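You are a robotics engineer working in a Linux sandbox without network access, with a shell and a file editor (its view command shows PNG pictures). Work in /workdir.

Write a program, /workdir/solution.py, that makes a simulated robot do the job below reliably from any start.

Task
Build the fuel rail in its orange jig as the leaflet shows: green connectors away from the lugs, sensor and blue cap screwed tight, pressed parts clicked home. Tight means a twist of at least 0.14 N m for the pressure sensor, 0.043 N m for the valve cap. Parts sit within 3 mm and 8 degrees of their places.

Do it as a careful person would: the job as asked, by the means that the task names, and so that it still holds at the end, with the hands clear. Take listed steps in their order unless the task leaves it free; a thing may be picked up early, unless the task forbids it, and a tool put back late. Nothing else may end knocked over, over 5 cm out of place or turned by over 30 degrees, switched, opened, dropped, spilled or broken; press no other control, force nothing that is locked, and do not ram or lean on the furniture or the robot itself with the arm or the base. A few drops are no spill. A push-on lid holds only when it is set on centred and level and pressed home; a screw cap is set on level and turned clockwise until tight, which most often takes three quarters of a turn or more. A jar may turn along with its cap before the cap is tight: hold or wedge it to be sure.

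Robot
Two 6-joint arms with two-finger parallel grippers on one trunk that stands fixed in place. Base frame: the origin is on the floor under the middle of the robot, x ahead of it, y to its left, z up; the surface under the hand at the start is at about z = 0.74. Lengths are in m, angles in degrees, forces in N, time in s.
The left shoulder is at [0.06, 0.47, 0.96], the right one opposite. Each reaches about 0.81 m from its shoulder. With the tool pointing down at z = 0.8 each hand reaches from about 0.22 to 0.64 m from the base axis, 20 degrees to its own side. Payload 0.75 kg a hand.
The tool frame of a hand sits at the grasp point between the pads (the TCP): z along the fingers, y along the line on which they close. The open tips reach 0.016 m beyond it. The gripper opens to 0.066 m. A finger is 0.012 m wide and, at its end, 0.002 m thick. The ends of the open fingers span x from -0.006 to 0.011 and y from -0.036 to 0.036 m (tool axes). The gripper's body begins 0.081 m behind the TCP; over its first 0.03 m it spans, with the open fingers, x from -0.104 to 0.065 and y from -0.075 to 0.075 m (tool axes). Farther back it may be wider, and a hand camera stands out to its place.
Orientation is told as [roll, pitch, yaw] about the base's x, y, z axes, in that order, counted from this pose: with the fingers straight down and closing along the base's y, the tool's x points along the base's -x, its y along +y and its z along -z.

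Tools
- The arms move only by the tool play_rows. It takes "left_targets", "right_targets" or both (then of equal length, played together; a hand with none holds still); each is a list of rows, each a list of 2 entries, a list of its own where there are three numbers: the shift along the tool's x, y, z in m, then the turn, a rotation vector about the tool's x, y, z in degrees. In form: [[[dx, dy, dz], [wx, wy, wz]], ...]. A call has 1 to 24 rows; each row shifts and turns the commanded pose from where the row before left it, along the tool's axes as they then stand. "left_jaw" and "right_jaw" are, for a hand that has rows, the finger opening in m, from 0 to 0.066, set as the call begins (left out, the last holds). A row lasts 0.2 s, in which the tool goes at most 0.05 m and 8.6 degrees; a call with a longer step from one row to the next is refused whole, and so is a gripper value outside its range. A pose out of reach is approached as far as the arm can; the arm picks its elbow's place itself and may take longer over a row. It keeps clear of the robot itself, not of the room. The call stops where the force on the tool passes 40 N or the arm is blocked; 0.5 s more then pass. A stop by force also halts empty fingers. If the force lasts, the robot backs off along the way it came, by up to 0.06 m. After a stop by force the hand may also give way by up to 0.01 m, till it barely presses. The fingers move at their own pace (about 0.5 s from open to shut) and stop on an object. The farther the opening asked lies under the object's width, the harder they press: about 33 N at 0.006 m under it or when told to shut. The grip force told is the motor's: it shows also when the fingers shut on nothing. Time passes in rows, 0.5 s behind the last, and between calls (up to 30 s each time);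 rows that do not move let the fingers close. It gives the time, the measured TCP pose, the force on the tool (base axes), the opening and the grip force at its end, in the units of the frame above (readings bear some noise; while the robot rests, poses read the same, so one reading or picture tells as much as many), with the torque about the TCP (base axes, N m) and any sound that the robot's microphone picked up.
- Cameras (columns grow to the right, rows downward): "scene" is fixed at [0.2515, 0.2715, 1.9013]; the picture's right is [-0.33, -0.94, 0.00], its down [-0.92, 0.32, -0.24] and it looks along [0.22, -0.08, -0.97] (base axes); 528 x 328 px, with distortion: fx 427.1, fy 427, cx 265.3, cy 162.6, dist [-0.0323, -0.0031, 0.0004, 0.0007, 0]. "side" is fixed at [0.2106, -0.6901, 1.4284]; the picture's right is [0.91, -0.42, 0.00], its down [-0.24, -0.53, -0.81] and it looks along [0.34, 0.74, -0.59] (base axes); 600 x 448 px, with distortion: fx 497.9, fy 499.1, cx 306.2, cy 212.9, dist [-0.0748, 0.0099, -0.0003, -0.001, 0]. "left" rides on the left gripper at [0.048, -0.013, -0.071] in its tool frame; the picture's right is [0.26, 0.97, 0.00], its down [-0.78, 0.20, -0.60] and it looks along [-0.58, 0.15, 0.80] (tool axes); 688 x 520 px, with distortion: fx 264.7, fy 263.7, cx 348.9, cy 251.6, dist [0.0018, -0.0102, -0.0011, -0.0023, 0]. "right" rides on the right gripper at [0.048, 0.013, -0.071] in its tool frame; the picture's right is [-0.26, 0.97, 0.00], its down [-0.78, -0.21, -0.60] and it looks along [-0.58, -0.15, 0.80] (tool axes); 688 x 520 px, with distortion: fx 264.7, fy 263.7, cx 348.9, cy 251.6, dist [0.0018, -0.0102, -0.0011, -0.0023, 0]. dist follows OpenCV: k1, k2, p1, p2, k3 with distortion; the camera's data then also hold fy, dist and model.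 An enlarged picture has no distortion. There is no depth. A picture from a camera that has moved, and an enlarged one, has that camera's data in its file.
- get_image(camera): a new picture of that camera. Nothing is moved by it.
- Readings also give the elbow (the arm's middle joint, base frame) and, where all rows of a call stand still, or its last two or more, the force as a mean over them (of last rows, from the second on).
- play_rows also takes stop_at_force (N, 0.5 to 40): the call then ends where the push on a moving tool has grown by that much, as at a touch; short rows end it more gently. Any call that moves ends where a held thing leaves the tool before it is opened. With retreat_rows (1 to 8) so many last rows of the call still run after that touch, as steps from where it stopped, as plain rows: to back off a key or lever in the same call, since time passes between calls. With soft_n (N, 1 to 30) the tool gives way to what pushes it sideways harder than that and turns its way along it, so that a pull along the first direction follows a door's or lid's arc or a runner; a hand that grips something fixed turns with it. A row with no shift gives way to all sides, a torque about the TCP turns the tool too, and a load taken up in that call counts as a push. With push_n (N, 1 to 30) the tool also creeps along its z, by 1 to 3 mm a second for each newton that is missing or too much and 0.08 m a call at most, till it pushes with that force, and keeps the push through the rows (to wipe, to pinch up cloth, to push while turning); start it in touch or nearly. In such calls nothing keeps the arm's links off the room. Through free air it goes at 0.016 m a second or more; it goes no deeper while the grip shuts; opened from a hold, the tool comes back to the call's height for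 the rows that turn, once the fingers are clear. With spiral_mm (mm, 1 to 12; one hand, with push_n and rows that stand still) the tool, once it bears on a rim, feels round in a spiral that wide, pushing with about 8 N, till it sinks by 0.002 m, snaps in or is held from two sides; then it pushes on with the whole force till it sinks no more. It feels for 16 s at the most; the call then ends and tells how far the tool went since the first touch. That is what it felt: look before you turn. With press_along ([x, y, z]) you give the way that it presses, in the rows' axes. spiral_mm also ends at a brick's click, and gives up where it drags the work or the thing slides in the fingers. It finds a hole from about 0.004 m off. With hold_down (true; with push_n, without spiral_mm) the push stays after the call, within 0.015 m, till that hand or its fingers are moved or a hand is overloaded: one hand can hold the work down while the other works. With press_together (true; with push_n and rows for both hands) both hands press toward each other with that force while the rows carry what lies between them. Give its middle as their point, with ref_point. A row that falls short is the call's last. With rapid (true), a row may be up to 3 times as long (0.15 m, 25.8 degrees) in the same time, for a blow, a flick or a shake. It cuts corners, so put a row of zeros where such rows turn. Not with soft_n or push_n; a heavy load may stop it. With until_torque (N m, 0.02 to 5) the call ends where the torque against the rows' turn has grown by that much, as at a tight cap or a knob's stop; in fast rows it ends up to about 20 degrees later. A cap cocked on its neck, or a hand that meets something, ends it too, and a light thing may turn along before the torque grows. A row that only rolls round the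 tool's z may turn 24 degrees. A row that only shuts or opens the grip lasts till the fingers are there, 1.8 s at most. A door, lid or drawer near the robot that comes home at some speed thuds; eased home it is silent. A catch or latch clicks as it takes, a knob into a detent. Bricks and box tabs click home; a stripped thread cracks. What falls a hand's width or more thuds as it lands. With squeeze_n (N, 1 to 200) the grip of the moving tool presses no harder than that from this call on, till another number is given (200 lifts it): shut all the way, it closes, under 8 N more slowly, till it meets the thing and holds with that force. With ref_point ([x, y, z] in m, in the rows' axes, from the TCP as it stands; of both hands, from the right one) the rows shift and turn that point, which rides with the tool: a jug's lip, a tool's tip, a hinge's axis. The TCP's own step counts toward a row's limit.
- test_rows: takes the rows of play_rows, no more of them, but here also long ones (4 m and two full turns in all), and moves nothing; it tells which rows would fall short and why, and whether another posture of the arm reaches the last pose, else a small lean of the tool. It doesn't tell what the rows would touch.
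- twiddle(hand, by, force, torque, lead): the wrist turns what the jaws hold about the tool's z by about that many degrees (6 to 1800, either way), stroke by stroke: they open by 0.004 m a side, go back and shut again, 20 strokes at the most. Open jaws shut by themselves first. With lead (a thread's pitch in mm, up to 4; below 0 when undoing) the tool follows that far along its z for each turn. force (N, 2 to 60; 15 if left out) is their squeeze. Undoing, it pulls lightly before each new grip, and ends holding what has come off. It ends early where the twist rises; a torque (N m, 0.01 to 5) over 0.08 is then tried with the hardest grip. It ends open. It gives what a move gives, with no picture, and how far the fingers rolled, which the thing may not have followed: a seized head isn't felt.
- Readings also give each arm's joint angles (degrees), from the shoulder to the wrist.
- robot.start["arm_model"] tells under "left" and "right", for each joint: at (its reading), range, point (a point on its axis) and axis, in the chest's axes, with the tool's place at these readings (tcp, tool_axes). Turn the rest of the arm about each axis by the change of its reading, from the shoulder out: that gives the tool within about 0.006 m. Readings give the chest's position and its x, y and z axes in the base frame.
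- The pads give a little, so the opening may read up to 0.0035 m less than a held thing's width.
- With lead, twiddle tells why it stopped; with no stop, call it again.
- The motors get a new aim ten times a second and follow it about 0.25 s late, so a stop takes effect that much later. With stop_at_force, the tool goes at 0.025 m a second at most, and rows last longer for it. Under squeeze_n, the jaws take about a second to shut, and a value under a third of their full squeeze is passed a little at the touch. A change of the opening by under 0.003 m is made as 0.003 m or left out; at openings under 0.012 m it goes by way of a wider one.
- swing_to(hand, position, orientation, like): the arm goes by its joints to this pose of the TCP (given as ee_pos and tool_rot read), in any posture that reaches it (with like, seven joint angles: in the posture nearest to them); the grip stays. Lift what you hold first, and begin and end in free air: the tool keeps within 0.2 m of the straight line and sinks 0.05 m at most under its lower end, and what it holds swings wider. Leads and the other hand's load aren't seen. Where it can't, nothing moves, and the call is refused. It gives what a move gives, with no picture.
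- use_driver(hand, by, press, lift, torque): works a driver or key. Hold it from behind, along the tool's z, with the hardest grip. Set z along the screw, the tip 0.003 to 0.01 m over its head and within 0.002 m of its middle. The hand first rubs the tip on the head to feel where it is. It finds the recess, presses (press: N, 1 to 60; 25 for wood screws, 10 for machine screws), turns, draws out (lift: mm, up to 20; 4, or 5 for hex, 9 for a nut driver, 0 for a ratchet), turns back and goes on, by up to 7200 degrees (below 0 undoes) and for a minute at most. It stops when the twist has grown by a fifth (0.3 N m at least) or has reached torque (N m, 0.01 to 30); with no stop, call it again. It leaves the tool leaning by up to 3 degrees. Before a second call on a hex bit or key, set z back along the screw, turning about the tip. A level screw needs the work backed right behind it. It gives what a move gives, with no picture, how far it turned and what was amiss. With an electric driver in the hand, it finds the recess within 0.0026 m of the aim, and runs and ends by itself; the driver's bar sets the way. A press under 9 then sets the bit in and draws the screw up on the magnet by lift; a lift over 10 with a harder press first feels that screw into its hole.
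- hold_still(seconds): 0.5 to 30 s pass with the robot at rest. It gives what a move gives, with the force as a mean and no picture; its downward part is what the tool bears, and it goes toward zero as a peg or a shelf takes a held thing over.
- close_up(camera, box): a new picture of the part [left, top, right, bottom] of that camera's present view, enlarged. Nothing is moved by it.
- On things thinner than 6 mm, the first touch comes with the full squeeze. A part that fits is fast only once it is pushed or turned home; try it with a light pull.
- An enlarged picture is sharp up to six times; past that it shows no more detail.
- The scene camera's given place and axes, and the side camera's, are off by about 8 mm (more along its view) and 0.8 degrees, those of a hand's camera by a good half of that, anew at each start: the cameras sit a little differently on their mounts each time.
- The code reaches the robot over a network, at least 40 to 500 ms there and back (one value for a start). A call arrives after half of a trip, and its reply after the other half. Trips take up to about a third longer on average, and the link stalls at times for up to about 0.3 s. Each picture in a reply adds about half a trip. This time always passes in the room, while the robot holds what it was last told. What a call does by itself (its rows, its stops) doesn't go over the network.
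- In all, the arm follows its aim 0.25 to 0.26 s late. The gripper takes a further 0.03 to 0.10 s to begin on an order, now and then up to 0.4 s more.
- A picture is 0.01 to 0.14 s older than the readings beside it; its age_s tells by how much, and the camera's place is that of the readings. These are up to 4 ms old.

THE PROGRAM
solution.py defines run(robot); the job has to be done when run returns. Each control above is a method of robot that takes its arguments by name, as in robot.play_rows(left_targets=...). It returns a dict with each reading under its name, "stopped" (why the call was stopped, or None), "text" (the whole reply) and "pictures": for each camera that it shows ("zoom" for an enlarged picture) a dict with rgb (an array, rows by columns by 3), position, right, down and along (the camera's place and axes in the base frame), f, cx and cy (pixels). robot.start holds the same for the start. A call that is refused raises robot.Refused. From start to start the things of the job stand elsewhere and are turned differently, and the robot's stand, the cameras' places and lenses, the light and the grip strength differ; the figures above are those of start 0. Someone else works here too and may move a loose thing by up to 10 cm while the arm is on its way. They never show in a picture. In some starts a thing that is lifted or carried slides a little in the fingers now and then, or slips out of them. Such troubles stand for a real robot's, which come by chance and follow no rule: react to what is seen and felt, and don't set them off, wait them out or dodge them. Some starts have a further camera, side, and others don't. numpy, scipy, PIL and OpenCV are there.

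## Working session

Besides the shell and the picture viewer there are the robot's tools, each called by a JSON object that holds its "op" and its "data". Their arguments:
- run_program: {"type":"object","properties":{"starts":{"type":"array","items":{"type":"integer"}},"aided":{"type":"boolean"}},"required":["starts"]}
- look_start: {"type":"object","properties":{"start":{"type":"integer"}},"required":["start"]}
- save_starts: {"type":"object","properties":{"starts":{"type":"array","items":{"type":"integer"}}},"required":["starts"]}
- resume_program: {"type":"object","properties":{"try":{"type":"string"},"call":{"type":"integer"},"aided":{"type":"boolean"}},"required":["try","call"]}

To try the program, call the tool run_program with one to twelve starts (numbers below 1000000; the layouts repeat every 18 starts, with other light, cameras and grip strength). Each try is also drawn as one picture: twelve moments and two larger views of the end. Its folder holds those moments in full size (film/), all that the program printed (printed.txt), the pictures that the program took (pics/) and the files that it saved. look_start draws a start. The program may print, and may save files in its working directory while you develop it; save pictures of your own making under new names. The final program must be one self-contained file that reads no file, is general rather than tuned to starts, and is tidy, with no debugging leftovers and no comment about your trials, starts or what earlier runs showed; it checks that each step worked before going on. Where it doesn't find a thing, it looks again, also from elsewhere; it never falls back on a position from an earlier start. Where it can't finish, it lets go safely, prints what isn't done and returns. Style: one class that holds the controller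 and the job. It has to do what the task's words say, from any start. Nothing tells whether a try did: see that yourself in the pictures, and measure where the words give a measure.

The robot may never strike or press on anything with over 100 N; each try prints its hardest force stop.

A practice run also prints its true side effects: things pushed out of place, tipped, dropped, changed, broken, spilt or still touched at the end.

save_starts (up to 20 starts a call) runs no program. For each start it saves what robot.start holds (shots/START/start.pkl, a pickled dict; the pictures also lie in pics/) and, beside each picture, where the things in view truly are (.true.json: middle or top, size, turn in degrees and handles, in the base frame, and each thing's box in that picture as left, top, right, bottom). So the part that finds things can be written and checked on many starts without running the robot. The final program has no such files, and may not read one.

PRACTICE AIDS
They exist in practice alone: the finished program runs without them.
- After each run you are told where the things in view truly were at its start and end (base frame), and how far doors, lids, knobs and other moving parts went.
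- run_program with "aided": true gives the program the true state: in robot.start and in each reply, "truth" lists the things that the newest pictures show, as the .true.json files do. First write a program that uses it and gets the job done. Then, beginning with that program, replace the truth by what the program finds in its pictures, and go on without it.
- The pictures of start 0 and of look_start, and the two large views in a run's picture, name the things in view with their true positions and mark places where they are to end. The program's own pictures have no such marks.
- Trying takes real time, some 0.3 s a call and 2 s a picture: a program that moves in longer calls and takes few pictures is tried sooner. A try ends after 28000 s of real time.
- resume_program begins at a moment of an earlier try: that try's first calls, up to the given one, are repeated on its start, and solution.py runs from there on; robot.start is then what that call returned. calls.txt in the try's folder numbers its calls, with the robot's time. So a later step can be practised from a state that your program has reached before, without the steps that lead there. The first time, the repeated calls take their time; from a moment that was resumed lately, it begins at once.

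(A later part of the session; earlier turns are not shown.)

View /workdir/tmp/m.png

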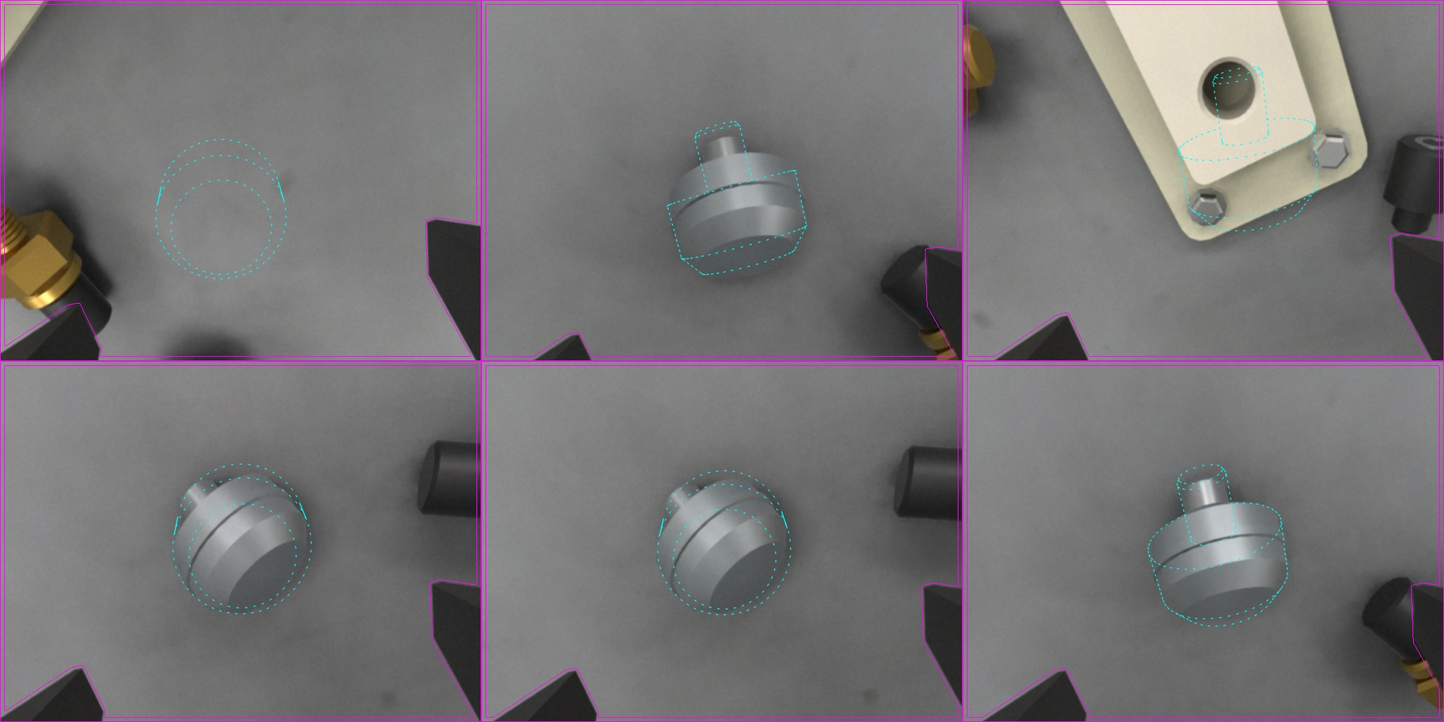

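View /workdir/runs/039_start16/film.png

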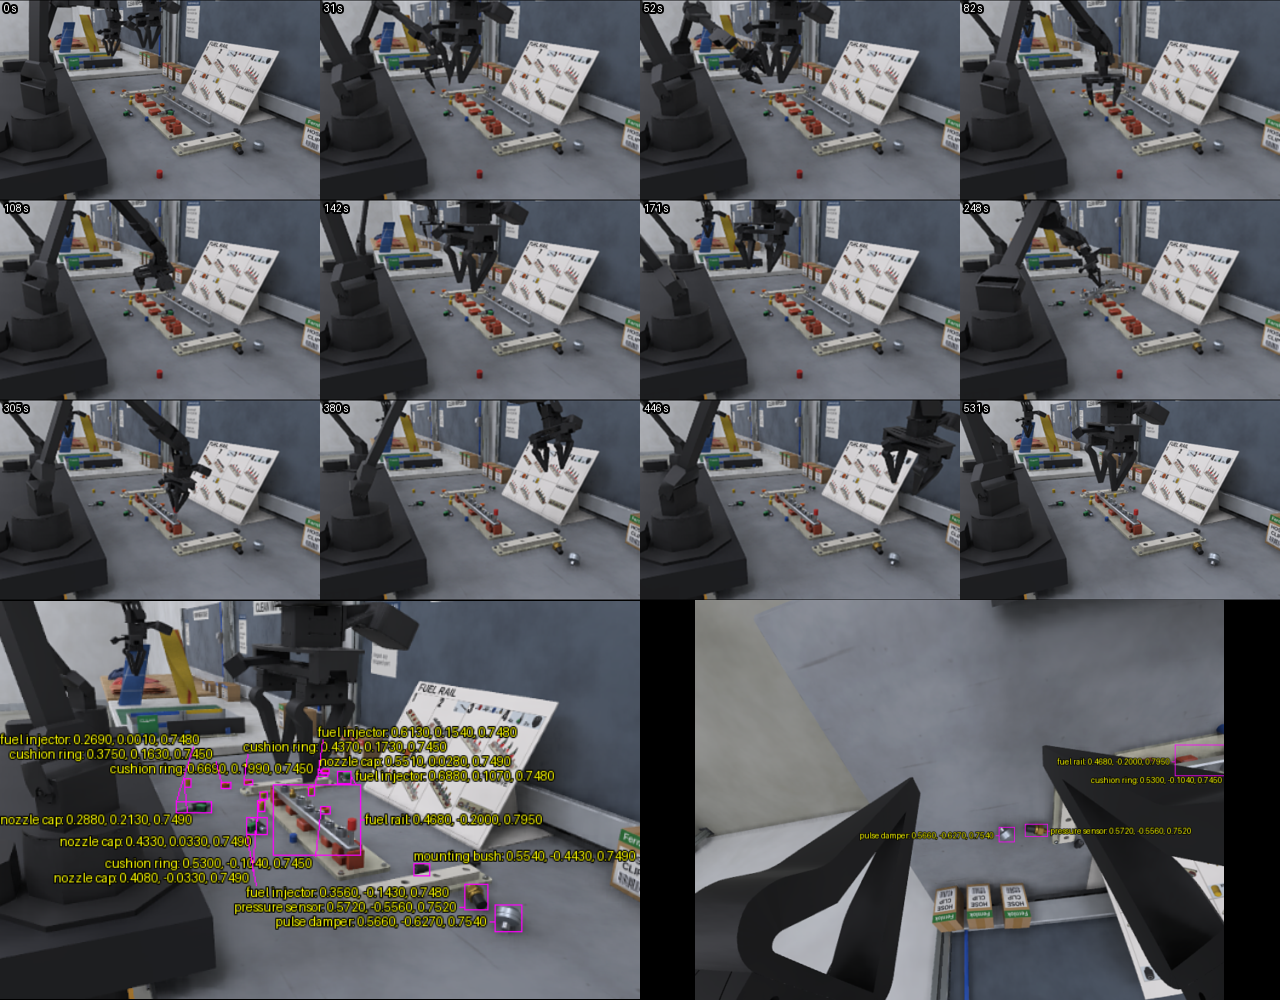

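```bash
cd /workdir && cat src/b_shapes.py
```

```text
# ---------------------------------------------------------------- drawings

METAL, PALE, BLACK, ORANGE, RED, AMBER, YELLOW, BRASS, GREEN, BLUE = range(10)
BACKDROP = -1


def solid(corners, paint, step=3.0, foot=False):
    """A convex piece. Each crease sample holds: point, tangent, and for both faces normal, way in and paint."""
    corners = np.array(corners, float)
    hull = ConvexHull(corners)
    normals, middles = hull.equations[:, :3], corners[hull.simplices].mean(1)
    creases = []
    for a, neighbours in enumerate(hull.neighbors):
        for k, b in enumerate(neighbours):
            start, end = corners[np.delete(hull.simplices[a], k)]
            on_floor = max(start[2], end[2]) < corners[:, 2].min() + 1e-6
            if b < a or normals[a] @ normals[b] > 0.999 or (on_floor and not foot):
                continue
            count, tangent = round(np.linalg.norm(end - start) / step), unit(end - start)
            ways = [unit(way - tangent * (way @ tangent)) for way in middles[[a, b]] - start]
            creases += [np.r_[start + (i + 0.5) / count * (end - start), tangent, normals[a], normals[b],
                              ways[0], ways[1], paint, paint] for i in range(count)]
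    planes = np.unique(hull.equations.round(6), axis=0)
    return Record(creases=creases, bands=[], cones=[], planes=[planes], hulls=[corners])


def turned(profile, x=0.0, y=0.0, step=2.0, opaque=True):
    """A round piece from its profile of (radius, height[, paint from here on]), drawn up the outside."""
    knots = np.array([knot[:2] for knot in profile], float)
    paints = []
    for knot in profile:
        paints.append(knot[2] if len(knot) > 2 else paints[-1])
    ways = unit(np.diff(knots, axis=0))
    creases, bands, cones, hulls = [], [], [], []
    for k in range(1, len(knots) - 1):
        (radius, z), before, after = knots[k], ways[k - 1], ways[k]
        count = max(10, int(2 * np.pi * radius / step))
        for angle in (np.arange(count) + 0.37 * k) * 2 * np.pi / count:
            c, s = np.cos(angle), np.sin(angle)
            flat = np.array([(before[1], -before[0]), (after[1], -after[0]), -before, after])
            creases.append(np.r_[x + radius * c, y + radius * s, z, -s, c, 0,
                                 (flat[:, [0, 0, 1]] * [c, s, 1]).ravel(), paints[k - 1], paints[k]])
    around = np.arange(12) * np.pi / 6
    for low, high, way, paint in zip(knots, knots[1:], ways, paints):
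        count = int(np.linalg.norm(high - low) / step * 1.5 + 0.3) if way[1] > 0.3 else 0
        bands += [np.r_[x, y, low + (i + 0.5) / count * (high - low), way, paint] for i in range(count)]
        cones.append(np.r_[x, y, low, high - low])
        if way[1] > 0.3:
            rims = [np.c_[x + r * np.cos(around), y + r * np.sin(around), np.full(12, z)]
                    for r, z in np.linspace(low, high, 2 + int(abs(high - low)[0] / 1.5))]
            hulls += [np.vstack(pair) for pair in zip(rims, rims[1:])]
    return Record(creases=creases, bands=bands, cones=cones * opaque, planes=[], hulls=hulls * opaque)


def bulk(corners):
    """A piece that is only in the way; its edges aren't looked for."""
    return Record(creases=[], bands=[], cones=[], planes=[], hulls=[np.array(corners, float)])


def block(x0, x1, y0, y1, z0, z1, chamfer=0.0):
    corners = []
    for x, dx in ((x0, chamfer), (x1, -chamfer)):
        for y, dy in ((y0, chamfer), (y1, -chamfer)):
            corners += [(u, v, z) for u, v in ((x + dx, y), (x, y + dy)) for z in (z0, z1 - chamfer)]
            corners.append((x + dx, y + dy, z1))
    return np.unique(corners, axis=0)


def plate(x, y, half_x, half_y, radius, z0, z1):
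    return [(x + sx * (half_x - radius + radius * np.cos(a)), y + sy * (half_y - radius + radius * np.sin(a)), z)
            for sx in (1, -1) for sy in (1, -1) for a in np.arange(4) * np.pi / 6 for z in (z0, z1)]


def hexagon(x, y, flats, z0, z1, phase=0.0):
    return [(x + flats / 3 ** 0.5 * np.cos(a), y + flats / 3 ** 0.5 * np.sin(a), z)
            for a in np.arange(6) * np.pi / 3 + phase for z in (z0, z1)]


def drawing(*pieces):
    """Pieces joined to one drawing."""
    def stack(name, width):
        return np.array([row for piece in pieces for row in getattr(piece, name)]).reshape(-1, width)

    planes = [group for piece in pieces for group in piece.planes]
    hulls = [hull for piece in pieces for hull in piece.hulls]
    corners = np.vstack(hulls)
    middle = (corners.min(0) + corners.max(0)) / 2
    return Record(creases=stack('creases', 20), bands=stack('bands', 7), cones=stack('cones', 6),
                  planes=np.vstack(planes + [np.zeros((0, 4))]), firsts=np.cumsum([0] + list(map(len, planes)))[:-1],
                  hulls=hulls, corners=corners, skin=np.vstack([corners, stack('creases', 20)[::4, :3]]), middle=middle,
                  radius=np.linalg.norm(corners - middle, axis=1).max())


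def distance_from(hulls, points):
    """About how far points lie outside a set of convex hulls."""
    return np.min([(points @ planes[:, :3].T + planes[:, 3]).max(-1)
                   for planes in (np.unique(ConvexHull(hull).equations.round(4), axis=0) for hull in hulls)], axis=0)


def hidden(shape, points, eye):
    """Which points the drawing hides from the eye."""
    sight, covered = eye - points, np.zeros(len(points), bool)
    if len(shape.planes):
        slope = sight @ shape.planes[:, :3].T
        entering = slope < -1e-9
        crossing = -(points @ shape.planes[:, :3].T + shape.planes[:, 3]) / np.where(abs(slope) < 1e-9, 1e-9, slope)
        enter = np.maximum.reduceat(np.where(entering, crossing, 0), shape.firsts, 1)
        leave = np.minimum.reduceat(np.where(entering, 1, crossing), shape.firsts, 1)
        covered |= (np.maximum(enter, 0) < np.minimum(leave, 1)).any(1)
    if len(shape.cones):
        x, y, r, z, dr, dz = shape.cones.T
        climb = np.where(abs(sight[:, 2:]) < 1e-4, 1e-4, sight[:, 2:])
        t0, dt = (z - points[:, 2:]) / climb, dz / climb
        ax, ay = points[:, :1] + t0 * sight[:, :1] - x, points[:, 1:2] + t0 * sight[:, 1:2] - y
        bx, by = dt * sight[:, :1], dt * sight[:, 1:2]
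        a, b = bx * bx + by * by - dr * dr + 1e-12, ax * bx + ay * by - r * dr
        square = b * b - a * (ax * ax + ay * ay - r * r)
        for sign in (1, -1):
            s = (sign * np.sqrt(np.maximum(square, 0)) - b) / a
            covered |= ((square > 0) & (s >= 0) & (s <= 1) & (t0 + s * dt > 0) & (t0 + s * dt < 1)).any(1)
    return covered


def outline(shape, eye):
    """The edges facing the eye, as rows of point, tangent, way across, outward way, paint before and after."""
    c = shape.creases
    sight = unit(eye - c[:, :3])
    first, second = (c[:, 6:9] * sight).sum(1) > 0.02, (c[:, 9:12] * sight).sum(1) > 0.02
    across = c[:, 15:18] * second[:, None] - c[:, 12:15] * first[:, None]
    across[second & ~first] *= -1
    rows = [np.c_[c[:, :6], across, unit(c[:, 6:9] + c[:, 9:12]), np.where(first, c[:, 18], c[:, 19]),
                  np.where(first & second, c[:, 19], BACKDROP)][first | second]]
    x, y, r, z, dr, dz, paint = shape.bands.T
    grazing = (r - dr / dz * (z - eye[2])) / np.maximum(np.hypot(eye[0] - x, eye[1] - y), 1e-6)
    for sign in (1, -1):
        angle = np.arctan2(eye[1] - y, eye[0] - x) + sign * np.arccos(np.clip(grazing, -1, 1))
        cos, sin = np.cos(angle), np.sin(angle)
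        normal = np.c_[dz * cos, dz * sin, -dr]
        rows.append(np.c_[x + r * cos, y + r * sin, z, dr * cos, dr * sin, dz, normal, normal,
                          paint, np.full(len(x), BACKDROP)][abs(grazing) < 0.97])
    return np.vstack(rows)


# ---------------------------------------------------------------- the things of the job

RAIL_SEAT = shift(z=26.0)
HOLDER_X, HOLDER_Y, HOLDER_TOP = 290.0, 65.0, 20.0
HOLDER_HOLES = [(side * HOLDER_X, HOLDER_Y + (k - 1.5) * 58, radius)
                for side, radii in ((-1, [7.1] * 4), (1, [6.6, 6.2, 5.5, 5.5])) for k, radius in enumerate(radii)]
CUPS, LUG_HOLE = (-139.5, -46.5, 46.5, 139.5), 26.0
ORANGE_BLOCKS = [(-18, 18, -22, 22)] + [box for s in (1, -1) for box in (
    (93 * s - 14, 93 * s + 14, -12, 41), (165 * s - 18, 165 * s + 18, -22, 22))]


def fixture_drawing():
    """The jig and the two strips of holes beside it."""
    pieces = [solid(plate(0, 9, 215, 49, 6, 0, 8), PALE, 8)]
    pieces += [solid(block(*box, 8, 26, 2.7), ORANGE, 5, foot=True) for box in ORANGE_BLOCKS]
    for s in (1, -1):
        cheek = ((12.5, 26), (22, 26), (22, 39), (15.5, 39), (12.5, 34.2))
        pieces += [solid([(165 * s + x, side * y, z) for x in (-12, 12) for y, z in cheek], ORANGE, 4)
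                   for side in (1, -1)]
        stop = ((190.5, 8), (200, 8), (200, 39), (193.5, 39), (190.5, 34.2))
        pieces.append(solid([(s * x, y, z) for y in (-14, 14) for x, z in stop], ORANGE, 4, foot=True))
        pieces.append(solid(plate(s * HOLDER_X, HOLDER_Y, 26, 122, 7, 0, 6), PALE, 9))
        pieces.append(solid(plate(s * HOLDER_X, HOLDER_Y, 15, 102.6, 1.5, 6, HOLDER_TOP), PALE, 9))
        pieces += [bulk(hexagon(206.5 * s, 9 + y, 10, 8, 13)) for y in (-40, 40)]
        pieces += [bulk(hexagon(s * HOLDER_X + x, HOLDER_Y + y, 10, 6, 11)) for x in (-17, 17) for y in (-112, 112)]
    pieces += [turned([(r + 1, HOLDER_TOP, PALE), (r, HOLDER_TOP), (r - 0.1, HOLDER_TOP - 1)], x, y, opaque=False)
               for x, y, r in HOLDER_HOLES]
    return drawing(*pieces)


def rail_drawing():
    def boss(x, radius, top, mouth, bore):
        return turned([(radius + 1, 18, METAL), (radius, 18), (radius, top - 0.6), (radius - 0.6, top),
                       (mouth, top), (bore, top - mouth + bore), (bore, 18)], x, step=2.5)

    pieces = [solid(block(-190, 190, -12, 12, 0, 18, 2.8), METAL, 5)]
    pieces += [boss(x, 10.1, 32, 8.5, 6.9) for x in CUPS] + [boss(0, 11, 28, 7.4, 6.1), boss(93, 9.4, 28, 7.2, 5.8)]
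    for x in (-93, 93):
        pieces.append(solid(plate(x, 22, 12, 17, 3, 0, 10), METAL))
        pieces.append(turned([(7.2, 10, METAL), (6.2, 10), (5.2, 9), (5.2, 8)], x, LUG_HOLE, opaque=False))
    pieces.append(turned([(4, 18, METAL), (4, 41.2), (5.2, 42.4), (4, 43.6), (4, 56.5), (3, 58), (0, 58)], 179))
    pieces.append(solid(hexagon(-93, 0, 13, 18, 27, 30 * DEG), BRASS, foot=True))
    pieces.append(turned([(3.9, 27, BRASS), (3.9, 35.2), (3.1, 36), (0, 36)], -93))
    return drawing(*pieces)


def injector_drawing():
    """O-ring end at the origin, connector towards -y."""
    half = block(-8, 8, -6.05, 6.05, 0, 11.05, 1.85)
    connector = carried(shift(z=34.3) @ turn('x', 114.3 * DEG) @ shift(z=16.5), np.vstack([half, -half]))
    body = [(0, 0, METAL), (5.2, 0), (6.6, 1.8), (6.6, 3.6, BLUE), (6.6, 5.6, METAL), (6.6, 11, BLACK), (8.35, 11),
            (8.35, 45), (7.8, 45, METAL), (7.8, 55), (4.7, 55), (4.7, 77.1), (3.5, 78.3), (0, 78.3)]
    return drawing(turned(body), solid(connector, GREEN, 2, foot=True))


def sensor_drawing():
    top = [(8.5, 20.2, BRASS), (8.5, 21.6), (10.85, 21.6), (10.85, 25.7), (9.05, 27.5), (8.3, 27.5, BLACK), (8.3, 44),
           (7.3, 45), (0, 45)]
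    return drawing(turned([(0, 0, BRASS), (4.55, 0), (5.55, 1.9), (5.55, 9.8)]), turned(top),
                   solid(hexagon(0, 0, 24, 10.7, 19.3) + hexagon(0, 0, 22.2, 9.8, 20.2), BRASS, 2, foot=True))


def cap_drawing(radius, height, bore, paint):
    return drawing(turned([(bore, 3, paint), (bore, 0.4), (radius, 0.4), (radius, height - 1), (radius - 1, height),
                           (0, height)], step=1.5))


FIXTURE = fixture_drawing()
DRAWINGS = {
    'rail': rail_drawing(),
    'injector': injector_drawing(),
    'sensor': sensor_drawing(),
    'ring': drawing(turned([(5.2, 1.5, AMBER), (5.2, 0.5), (10.5, 0.5), (10.5, 9.5), (10, 10), (6.2, 10), (5.2, 9),
                            (5.2, 1.5)], step=1.5)),
    'nozzle cap': cap_drawing(7.4, 18, 5.2, YELLOW),
    'inlet cap': cap_drawing(7.45, 18, 5.0, RED),
    'valve cap': cap_drawing(7.15, 16, 4.6, BLUE),
    'bush': drawing(turned([(0, 0, BLACK), (3.9, 0), (4.9, 1.2), (4.9, 8), (8.9, 8), (8.9, 21.4), (8.2, 22.1),
                            (0, 22.1)], step=1.5)),
    'damper': drawing(turned([(0, 0, METAL), (4.9, 0), (5.5, 1), (5.5, 14), (16, 14), (16, 27), (12, 32), (0, 32)])),
}

# What gives a part away: a paint, where on the part it is, its least area, and the (tilt, spin) degrees it rests in.
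ANY_WAY = ((0, 0), (90, 0), (180, 0))
MARKS = {
    'rail': (BRASS, (-93, 0, 27), 30, ((0, 0),)),
    'injector': (GREEN, (0, -17, 26), 60, ((80, 0), (94, 0), (80, 180), (94, 180), (88, -40), (88, -140))),
    'sensor': (BRASS, (0, 0, 15), 120, ((88, 0), (100, 0), (88, 30), (100, 30), (0, 0), (180, 0))),
    'ring': (AMBER, (0, 0, 6), 90, ((0, 0), (90, 0))),
    'nozzle cap': (YELLOW, (0, 0, 9), 80, ANY_WAY),
    'inlet cap': (RED, (0, 0, 9), 80, ANY_WAY),
    'valve cap': (BLUE, (0, 0, 8), 70, ANY_WAY),
    'bush': (BLACK, (0, 0, 13), 110, ANY_WAY),
    'damper': (METAL, (0, 0, 19), 150, ANY_WAY),
}

# Sections of a finger in the tool frame: z, x from, x to, inner face beyond half the opening, thickness.
FINGER = np.array([(15.8, -1.5, 8.5, 0.1, 1.6), (-24.6, -15.7, 16.4, 3.9, 15.6), (-45, -27, 28, 5, 23),
                   (-66, -31, 31, 5, 23)])
TIP, PAD_X = FINGER[0, 0], 3.5
HAND_BLOCKS = [(-42, 42, -75, 75, -125, -72), (-104, -30, -26, 26, -135, -81), (30, 66, -28, 28, -95, -62),
               (-36, 36, -36, 36, -235, -120)]


def finger_corners(side, opening, sections=FINGER):
    return np.array([(x, side * (opening / 2 + inner + depth), z) for z, x0, x1, inner, thickness in sections
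                     for x in (x0, x1) for depth in (0, thickness)])


def fingertip_drawing(opening):
    """The front part of both fingers, with the window in their inner faces."""
    pieces = []
    for side in (1, -1):
        pieces.append(solid(finger_corners(side, opening, FINGER[:2]), BLACK, 1.0))
        apex = np.array([3.0, side * (opening / 2 + 2.1), -5.7])
        window = []
        for x in (6.8, -6.1):
            way = np.array([x, side * (opening / 2 + 3.85), -24.6]) - apex
            window += [np.r_[apex + t * way, unit(way), 0, -side, 0, 0, -side, 0, -1, 0, 0, 1, 0, 0, BLACK, BLACK]
                       for t in np.linspace(0.05, 0.95, 18)]
        pieces.append(Record(creases=window, bands=[], cones=[], planes=[], hulls=[]))
    return drawing(*pieces)


def skin(x0, x1, y0, y1, z0, z1, step):
    """Points on the faces of a box."""
    grid = np.stack(np.meshgrid(*[np.linspace(a, b, int(np.ceil((b - a) / step)) + 1)
                                  for a, b in ((x0, x1), (y0, y1), (z0, z1))]), -1).reshape(-1, 3)
    return grid[((grid == (x0, y0, z0)) | (grid == (x1, y1, z1))).any(1)]


def finger_skin():
    """Points on the finger at +y of a shut hand."""
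    layers = []
    for z in np.r_[np.arange(TIP, -10, -2.5), np.arange(-12, -67, -6)]:
        x0, x1, inner, thickness = [np.interp(-z, -FINGER[:, 0], column) for column in FINGER.T[1:]]
        layers.append(skin(x0, x1, inner, inner + thickness, z, z, 4 if z > -10 else 8))
    return np.vstack(layers)


FINGER_SKIN = finger_skin()
HAND_SKIN = np.vstack([skin(*box, 16) for box in HAND_BLOCKS])


def fingers(opening):
    return np.vstack([(FINGER_SKIN + [0, opening / 2, 0]) * [1, side, 1] for side in (1, -1)])


def hand_hulls(opening):
    return [block(*box) for box in HAND_BLOCKS] + [finger_corners(side, opening, FINGER[k:k + 2])
                                                   for side in (1, -1) for k in range(len(FINGER) - 1)]


# Where a part may be gripped: the height on its axis, its width there, the end that is held, and the drawback.
TOP, FOOT = 0, 1
HOLDS = {
    'rail': ((26, 22, TOP, 0),),
    'injector': ((50.5, 15.6, TOP, 0), (12.5, 16.7, FOOT, 0), (61, 9.4, TOP, 3)),
    'sensor': ((35, 16.6, TOP, 0), (15, 27.7, FOOT, 0), (2, 11.1, FOOT, 0.5)),
    'ring': ((6.3, 21, TOP, 0),),
    'nozzle cap': ((10, 14.8, TOP, 0), (16, 14.8, TOP, 1), (2, 14.8, FOOT, 1)),
    'inlet cap': ((10, 14.9, TOP, 0), (16, 14.9, TOP, 1), (2, 14.9, FOOT, 1)),
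    'valve cap': ((9, 14.3, TOP, 0), (14.5, 14.3, TOP, 1), (1.5, 14.3, FOOT, 1)),
    'bush': ((16.5, 17.8, TOP, 0), (20.3, 17.8, TOP, 1), (-0.3, 9.8, FOOT, 0), (5.5, 9.8, FOOT, 0)),
    'damper': ((21, 32, TOP, 0), (3, 11, FOOT, 0)),
}
# How deep in the hand the held spot lies, how much wider than the part the fingers come down, and the drawback.
BITES = ((11.3, 9, 0), (13.8, 5.5, 1))


@cache
def grasps_of(kind):
    """Every way to hold a part that keeps the fingers off the rest of it; the poses are the part's in the tool frame."""
    shape, rows = DRAWINGS[kind], []
    near = [hull for hull in shape.hulls if abs(hull[:, 0]).min() < 40 or np.ptp(hull[:, 0]) > 80]
    leans = np.arange(-50, 51, 5) if kind == 'rail' else np.r_[-170:181:10, -135, -125, -55, -45, -35, 35, 45, 55, 125, 135]
    for (height, width, end, drawback), (depth, gap, shallow) in product(HOLDS[kind], BITES):
        points = np.vstack([fingers(width + 2), fingers(width + gap)])
        points = points[points[:, 2] > -30]
        for lean in leans * DEG:
            poses = shift(PAD_X, 0, depth) @ turn('y', lean) @ turn('x', np.pi) @ SPINS @ shift(z=-height)
            tried = poses if kind in ('rail', 'injector') else poses[:1]
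            free = distance_from(near, (points - tried[:, None, :3, 3]) @ tried[:, :3, :3]).min(1) > 0.2
            rows += [(pose, (width, width + gap), width, width + gap, end, lean, drawback + shallow)
                     for pose in poses[np.broadcast_to(free, len(poses))]]
    names = ('poses', 'spans', 'widths', 'openings', 'ends', 'leans', 'drawbacks')
    return Record(**dict(zip(names, map(np.array, zip(*rows)))))
```

```bash
cd /workdir && cut -c1-210 runs/039_start5/log.txt | grep -v "follow rail" | tail -125
```

```text
#132 t=251 cpu=60   follow ring f0132_2.jpg merit 0.52 [ 0.6 -0.1 -0.7] [ 0.1 -1.4  0.2]
#132 t=251 cpu=60   follow ring f0132_3.jpg merit 0.41 [-0.5 -1.9 -3.9] [-16.    6.3  -1.1]
#132 t=251 cpu=60   follow ring f0132_4.jpg merit 0.49 [ 2.2  2.7 -3.2] [ 22.  -12.2   3.2]
#132 t=251 cpu=60   follow ring f0132_5.jpg merit 0.10 [-0.2 -0.5  0.1] [-1.4  0.8  0.3]
#132 t=251 cpu=61   follow ring f0132_6.jpg merit 0.11 [0.3 0.1 0. ] [ 3.3 -1.9  0.5]
#136 t=258 cpu=61 put down True [ 178.8 -152.8   -0.2]
#136 t=258 cpu=64 take rail [-44.6 141.8  -0.3] tilt 0
#142 t=274 cpu=65   close_on left w 22.0 end 0 lean 45 open 20.9 [-1.4 -0.1] q [ 34.  55.  68. -46.  19.  56.]
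#144 t=280 cpu=65   tuck from [ 56.   54.5  61.1 -35.7  24.1  43.8] load 10.70 to (array([ 54.,  54.,  78., -43., 113., 140.]), 'load 8.17 roll 32', array([-164.2, -138.2,   97. ]))
#146 t=291 cpu=66   tuck from [ 53.6  54.5  78.  -42.7 113.8 139.9] load 8.17 to (array([ 54.,  28., 103., -43.,  70., 130.]), 'load 7.05 roll 4', array([-138. , -120.1,  110. ]))
#147 t=294 cpu=66   relieved [ 54.5  28.  103.  -43.2  69.7 130. ] load 7.08
#162 t=314 cpu=66   push left at [-0.2 -0.  13.7] 3:8.7 3:4.6 3:1.2 3:0.1 3:0.1 5:-0.1 7:-0.1 9:-0.1 no click [ 0.2 -0.3 -0.1] open 20.7 q [ 48.  38.  98. -94.  22. 113.]
#165 t=317 cpu=66   follow jig f0165_10.jpg merit 0.71 [-0.4 -0.1 -0. ] [0. 0. 0.]
#165 t=317 cpu=66   inspect (array([0.5, 0.2, 0.2]), array([0.1, 0. ]))
#165 t=317 cpu=66 checkpoint rail DONE
#165 t=317 cpu=66 STEP inlet cap [179.   0.]
#165 t=317 cpu=70 take inlet cap [370.3 -88.8  -0.1] tilt 0
#169 t=331 cpu=70   follow inlet cap f0169_12.jpg merit 0.87 [-0.3 -0.1  0. ] [ 0. -0. -0.]
#172 t=336 cpu=70   close_on right w 14.9 end 0 lean 10 open 13.8 [ 0.7 -0.2] q [ 29.  28. 113.  -3.  31.  18.]
#175 t=341 cpu=71   follow inlet cap f0175_13.jpg merit 0.84 [-0.2  0.2  0.3] [ 0.1 -0.2  0. ]
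   #186 play_rows: heard: snap
#187 t=356 cpu=71   push right at [-0.4  0.3 19.5] 3:13.8 3:13.0 5:10.7 5:6.0 5:2.4 5:1.3 CLICK [-0.5  0.1  1.3] open 13.8 q [40. 52. 52.  3. 69. -5.]
#190 t=359 cpu=71   follow inlet cap f0190_16.jpg merit 0.83 [ 0.  -0.1  1.3] [ 0.1 -0.1  0. ]
#190 t=359 cpu=71   inspect (array([ 0. , -0. ,  1.3]), array([0.2, 0. ]))
#190 t=359 cpu=71 checkpoint inlet cap DONE
#190 t=359 cpu=71 STEP damper [93.  0.]
#190 t=359 cpu=73 take damper [158.9  47.9   7.3] tilt 0
#193 t=368 cpu=74   follow damper f0193_17.jpg merit 0.84 [ 0.2 -0.1  0. ] [-0. -0.  0.]
#196 t=373 cpu=74   close_on right w 32.0 end 0 lean -20 open 30.2 [-1.5  0.8] q [  42.   60.   47.  -10.   56. -147.]
#199 t=384 cpu=80   follow damper f0199_18.jpg merit 0.85 [ 0.2 -0.2 -0.1] [ 0.  -0.5  0.1]
#203 t=391 cpu=80 put down True [  47.4 -170.6    0.3]
#203 t=391 cpu=80 take damper [  47.4 -170.6    0.3] tilt 0
#207 t=403 cpu=81   follow damper f0207_19.jpg merit 0.69 [ 0.  -0.3 -0.4] [-0.   0.1 -0. ]
#210 t=408 cpu=81   close_on left w 32.0 end 0 lean 20 open 30.5 [-1.4 -0.1] q [ 53.  36.  98.  18.  30. -46.]
#213 t=413 cpu=81   follow damper f0213_20.jpg merit 0.74 [-0.4 -0.3 -1.2] [ 0.7  0.2 -0.1]
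   #225 play_rows: heard: snap
#226 t=429 cpu=81   push left at [ 0.1 -0.7 12.9] 3:7.3 3:5.8 3:1.6 3:1.1 5:1.1 7:1.1 9:1.1 12:1.1 15:0.9 18:0.1 CLICK [ 0.1 -0.2  0.2] open 30.5 q [46. 57. 47. -0. 57. -1.]
#229 t=431 cpu=82   follow damper f0229_23.jpg merit 0.66 [0.1 0.1 0.4] [-0.2  0.1  0.7]
#229 t=431 cpu=82   inspect (array([0.1, 0. , 0.4]), array([0.2, 0. ]))
#229 t=431 cpu=82 checkpoint damper DONE
#229 t=431 cpu=82 STEP valve cap [-93.   0.]
#229 t=431 cpu=85 take valve cap [342.1  59.3   0.2] tilt 0
#233 t=446 cpu=86   follow valve cap f0233_24.jpg merit 0.83 [-0.3  0.7  0. ] [ 0. -0. -0.]
#236 t=451 cpu=86   close_on right w 14.3 end 0 lean 0 open 13.3 [-0.9  1. ] q [23. 56. 56.  2. 70. 38.]
#239 t=470 cpu=100   follow valve cap f0239_25.jpg merit 0.85 [ 0.  -0.   0.2] [ 0.3  0.2 -0. ]
#243 t=476 cpu=100 put down True [ 135.  -212.7   -0.1]
#243 t=476 cpu=101 take valve cap [ 135.  -212.7   -0.1] tilt 0
#247 t=491 cpu=102   follow valve cap f0247_26.jpg merit 0.80 [ 1.3  0.1 -0. ] [ 0. -0. -0.]
#250 t=496 cpu=102   close_on left w 14.3 end 0 lean 0 open 13.3 [ 0.2 -0.2] q [66. 57. 55. -1. 68. 14.]
#253 t=501 cpu=103   follow valve cap f0253_27.jpg merit 0.81 [ 0.  -0.1  0. ] [-0.2 -0.3 -0. ]
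#262 t=512 cpu=103   push left at [-0.2  0.8 10.1] 3:8.0 3:5.0 3:3.0 3:2.8 5:2.8 7:2.7 no click [-0.4 -0.1  2.9] open 13.2 q [32. 44. 69. -1. 67. 45.]
#262 t=512 cpu=103   range [  45. -135.]
#312 t=649 cpu=104   screw True 0.02 0.01 -0.00 0.02 -0.00 0.01 0.01 0.08 0.08 0.25 0.13 [ 5.8 -4.6  1.2]
#316 t=652 cpu=104   follow valve cap f0316_30.jpg merit 0.81 [-0.   0.  -0.3] [-0.1 -0.  -0.4]
#316 t=652 cpu=104   inspect (array([-0. , -0. , -0.3]), array([0.1, 0. ]))
#316 t=652 cpu=104 checkpoint valve cap DONE
#316 t=652 cpu=104 STEP sensor [0. 0.]
#316 t=652 cpu=107 take sensor [ 68.  -73.1  14.4] tilt 97
#319 t=666 cpu=107   follow sensor f0319_31.jpg merit 0.54 [-0.2 -0.2  0.2] [ 1.2 -0.2  0.5]
#322 t=671 cpu=108   close_on right w 27.7 end 1 lean -90 open 23.4 [0.3 0.2] q [54. 56. 57.  1. 51. 63.]
#323 t=673 cpu=108 meeting cost 2.8 fitting 1.2
#327 t=682 cpu=108   follow sensor f0327_32.jpg merit 0.53 [-1.6  0.6 -0.1] [0.9 1.6 0.1]
#327 t=682 cpu=108   follow sensor f0327_33.jpg merit 0.24 [-4.4  1.8 -3.1] [  7.3 -15.7   9.6]
#327 t=682 cpu=109   follow sensor f0327_34.jpg merit 0.21 [ 2.9 -1.2  3. ] [ 5.4 19.9 -3.5]
#327 t=682 cpu=109   follow sensor f0327_35.jpg merit 0.14 [-5.   3.9 -1.9] [ -3.6 -10.1   1.4]
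#327 t=682 cpu=109   follow sensor f0327_36.jpg merit 0.11 [-0.5  2.   0.9] [ 1.3  4.1 -2.4]
#330 t=688 cpu=109   close_on left w 16.6 end 0 lean 10 open 15.6 [-0.  -1.2] q [35. 31. 99. 53. 46.  1.]
#332 t=692 cpu=109 handed [True, False] [15.6, 37.2]
#336 t=701 cpu=109   follow sensor f0336_37.jpg merit 0.67 [ 0.3  0.2 -0.1] [-0.2 -1.  10.7]
#338 t=704 cpu=110   follow sensor f0338_39.jpg merit 0.68 [-0.  -0.   0.1] [0.  0.1 0.3]
#345 t=712 cpu=110   push left at [-0.5 -0.9  9.1] 3:5.8 3:5.7 5:5.6 7:5.6 no click [-0.1  0.   5.7] open 15.6 q [43. 49. 55. -9. 69. 47.]
#345 t=712 cpu=110   range [  30. -120.]
#412 t=861 cpu=111   screw True 0.10 0.01 0.03 0.05 0.02 0.04 0.03 0.06 0.00 0.07 0.20 0.21 -0.14 -0.16 -0.03 0.19 0.28 [1.8 0.4 2.4]
#416 t=865 cpu=111   follow sensor f0416_42.jpg merit 0.74 [ 0.  -0.2 -0.2] [ 0.2 -0.4  0.2]
#416 t=865 cpu=111   inspect (array([ 0.2, -0.1, -0.2]), array([ 0.4, -0. ]))
#416 t=865 cpu=111 checkpoint sensor DONE
#416 t=865 cpu=111 STEP bush [-93.  26.]
#416 t=865 cpu=114 take bush [404.4  58.1   9.4] tilt 90
#419 t=877 cpu=114   follow bush f0419_43.jpg merit 0.83 [-0.3  0.4  0.1] [0.  0.1 0.2]
#422 t=882 cpu=114   close_on right w 9.8 end 1 lean 90 open 8.4 [-0.4  0.4] q [17. 51. 68.  1. 63. 78.]
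#423 t=884 cpu=114 meeting cost 2.6 fitting 1.0
#427 t=895 cpu=114   follow bush f0427_44.jpg merit 0.77 [ 0.4  0.6 -0.6] [-0.1  0.3 -0.3]
#430 t=900 cpu=114   close_on left w 17.8 end 0 lean 0 open 16.5 [0. 1.] q [36. 43. 69. 37. 88. 56.]
#432 t=904 cpu=114 handed [True, False] [16.5, 18.4]
#436 t=914 cpu=115   follow bush f0436_45.jpg merit 0.77 [0.2 0.7 0.6] [ 4.2 -0.1 -0. ]
#438 t=916 cpu=115   follow bush f0438_47.jpg merit 0.77 [ 0.1 -0.1  0.3] [ 0.3  0.2 -0. ]
   #454 play_rows: heard: snap
#455 t=936 cpu=115   push left at [ 0.1  1.1 10.4] 3:7.1 3:5.6 3:3.1 3:2.2 5:1.6 7:1.2 9:1.1 12:1.2 15:1.1 18:0.9 21:-0.4 CLICK [ 0.5 -0.8 -0.1] open 16.5 q [30. 54. 54.  2. 76. 27.]
#458 t=938 cpu=115   follow bush f0458_50.jpg merit 0.83 [-0.  -0.1 -0.4] [0.1 0.1 6.4]
#458 t=938 cpu=115   inspect (array([-0. , -0.1, -0.4]), array([0.1, 0. ]))
#458 t=938 cpu=115 checkpoint bush DONE
#458 t=938 cpu=115 STEP bush [93. 26.]
#458 t=938 cpu=118   cant [-0.4  0.   0.9] 26.0
#458 t=938 cpu=118 take bush [201.3 -78.6   8.6] tilt 90
#461 t=951 cpu=119   follow bush f0461_51.jpg merit 0.83 [-0.  -0.   0.6] [0.1 0.3 0.7]
#464 t=955 cpu=119   close_on right w 9.8 end 1 lean -80 open 8.6 [ 0.2 -0.7] q [ 44.  43.  83.   4.  46. -19.]
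#465 t=957 cpu=119 meeting cost 7.6 fitting 6.4
#469 t=968 cpu=119   follow bush f0469_52.jpg merit 0.77 [-1.3  0.9  1.1] [-3.  -1.3 -3.8]
#472 t=973 cpu=119   close_on left w 17.8 end 0 lean 10 open 16.5 [ 0.7 -0.8] q [42. 36. 90. 48. 45. 88.]
#474 t=978 cpu=119 handed [True, False] [16.5, 18.7]
#477 t=986 cpu=119   follow bush f0477_53.jpg merit 0.65 [-0.8  0.8  0.7] [3.7 2.3 1.9]
#479 t=988 cpu=120   follow bush f0479_55.jpg merit 0.64 [-0.1 -0.1  0.7] [ 0.3 -0.3  0.2]
#489 t=1000 cpu=120   push left at [0.  0.4 6.6] 3:0.7 3:2.0 5:0.6 5:0.7 no click [-1.2  0.5  0.8] open 16.5 q [39. 64. 37. 16. 62. 62.]
#492 t=1003 cpu=120   follow bush f0492_58.jpg merit 0.26 [-2.7 -0.2 -0.1] [ -0.3 -20.1   2.6]
#492 t=1003 cpu=120   inspect None
#492 t=1003 cpu=120 LOST bush
#492 t=1003 cpu=120 survey [93. 26.  0.] 73.76017805117361
#498 t=1008 cpu=120 views 4
#498 t=1008 cpu=121 surveyed; missing ['bush'] rss 470 130
#498 t=1008 cpu=121 survey [93. 26.  0.] 173.76017805117363
#507 t=1017 cpu=122 views 6
#507 t=1017 cpu=123 surveyed; missing ['bush'] rss 470 130
#507 t=1017 cpu=123 survey None 2000.0
#553 t=1071 cpu=125 views 30
#553 t=1071 cpu=132 surveyed; missing ['bush'] rss 479 139
#553 t=1071 cpu=132 checkpoint survey
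#553 t=1071 cpu=132 survey None 2000.0
#604 t=1147 cpu=135 views 32
#604 t=1147 cpu=142 surveyed; missing ['bush'] rss 512 139
#604 t=1147 cpu=142 checkpoint survey
#604 t=1147 cpu=142 survey None 2000.0
#654 t=1214 cpu=145 views 32
#654 t=1214 cpu=152 surveyed; missing ['bush'] rss 512 139
#654 t=1214 cpu=152 checkpoint survey
#654 t=1214 cpu=153 checkpoint bush FAILED
```

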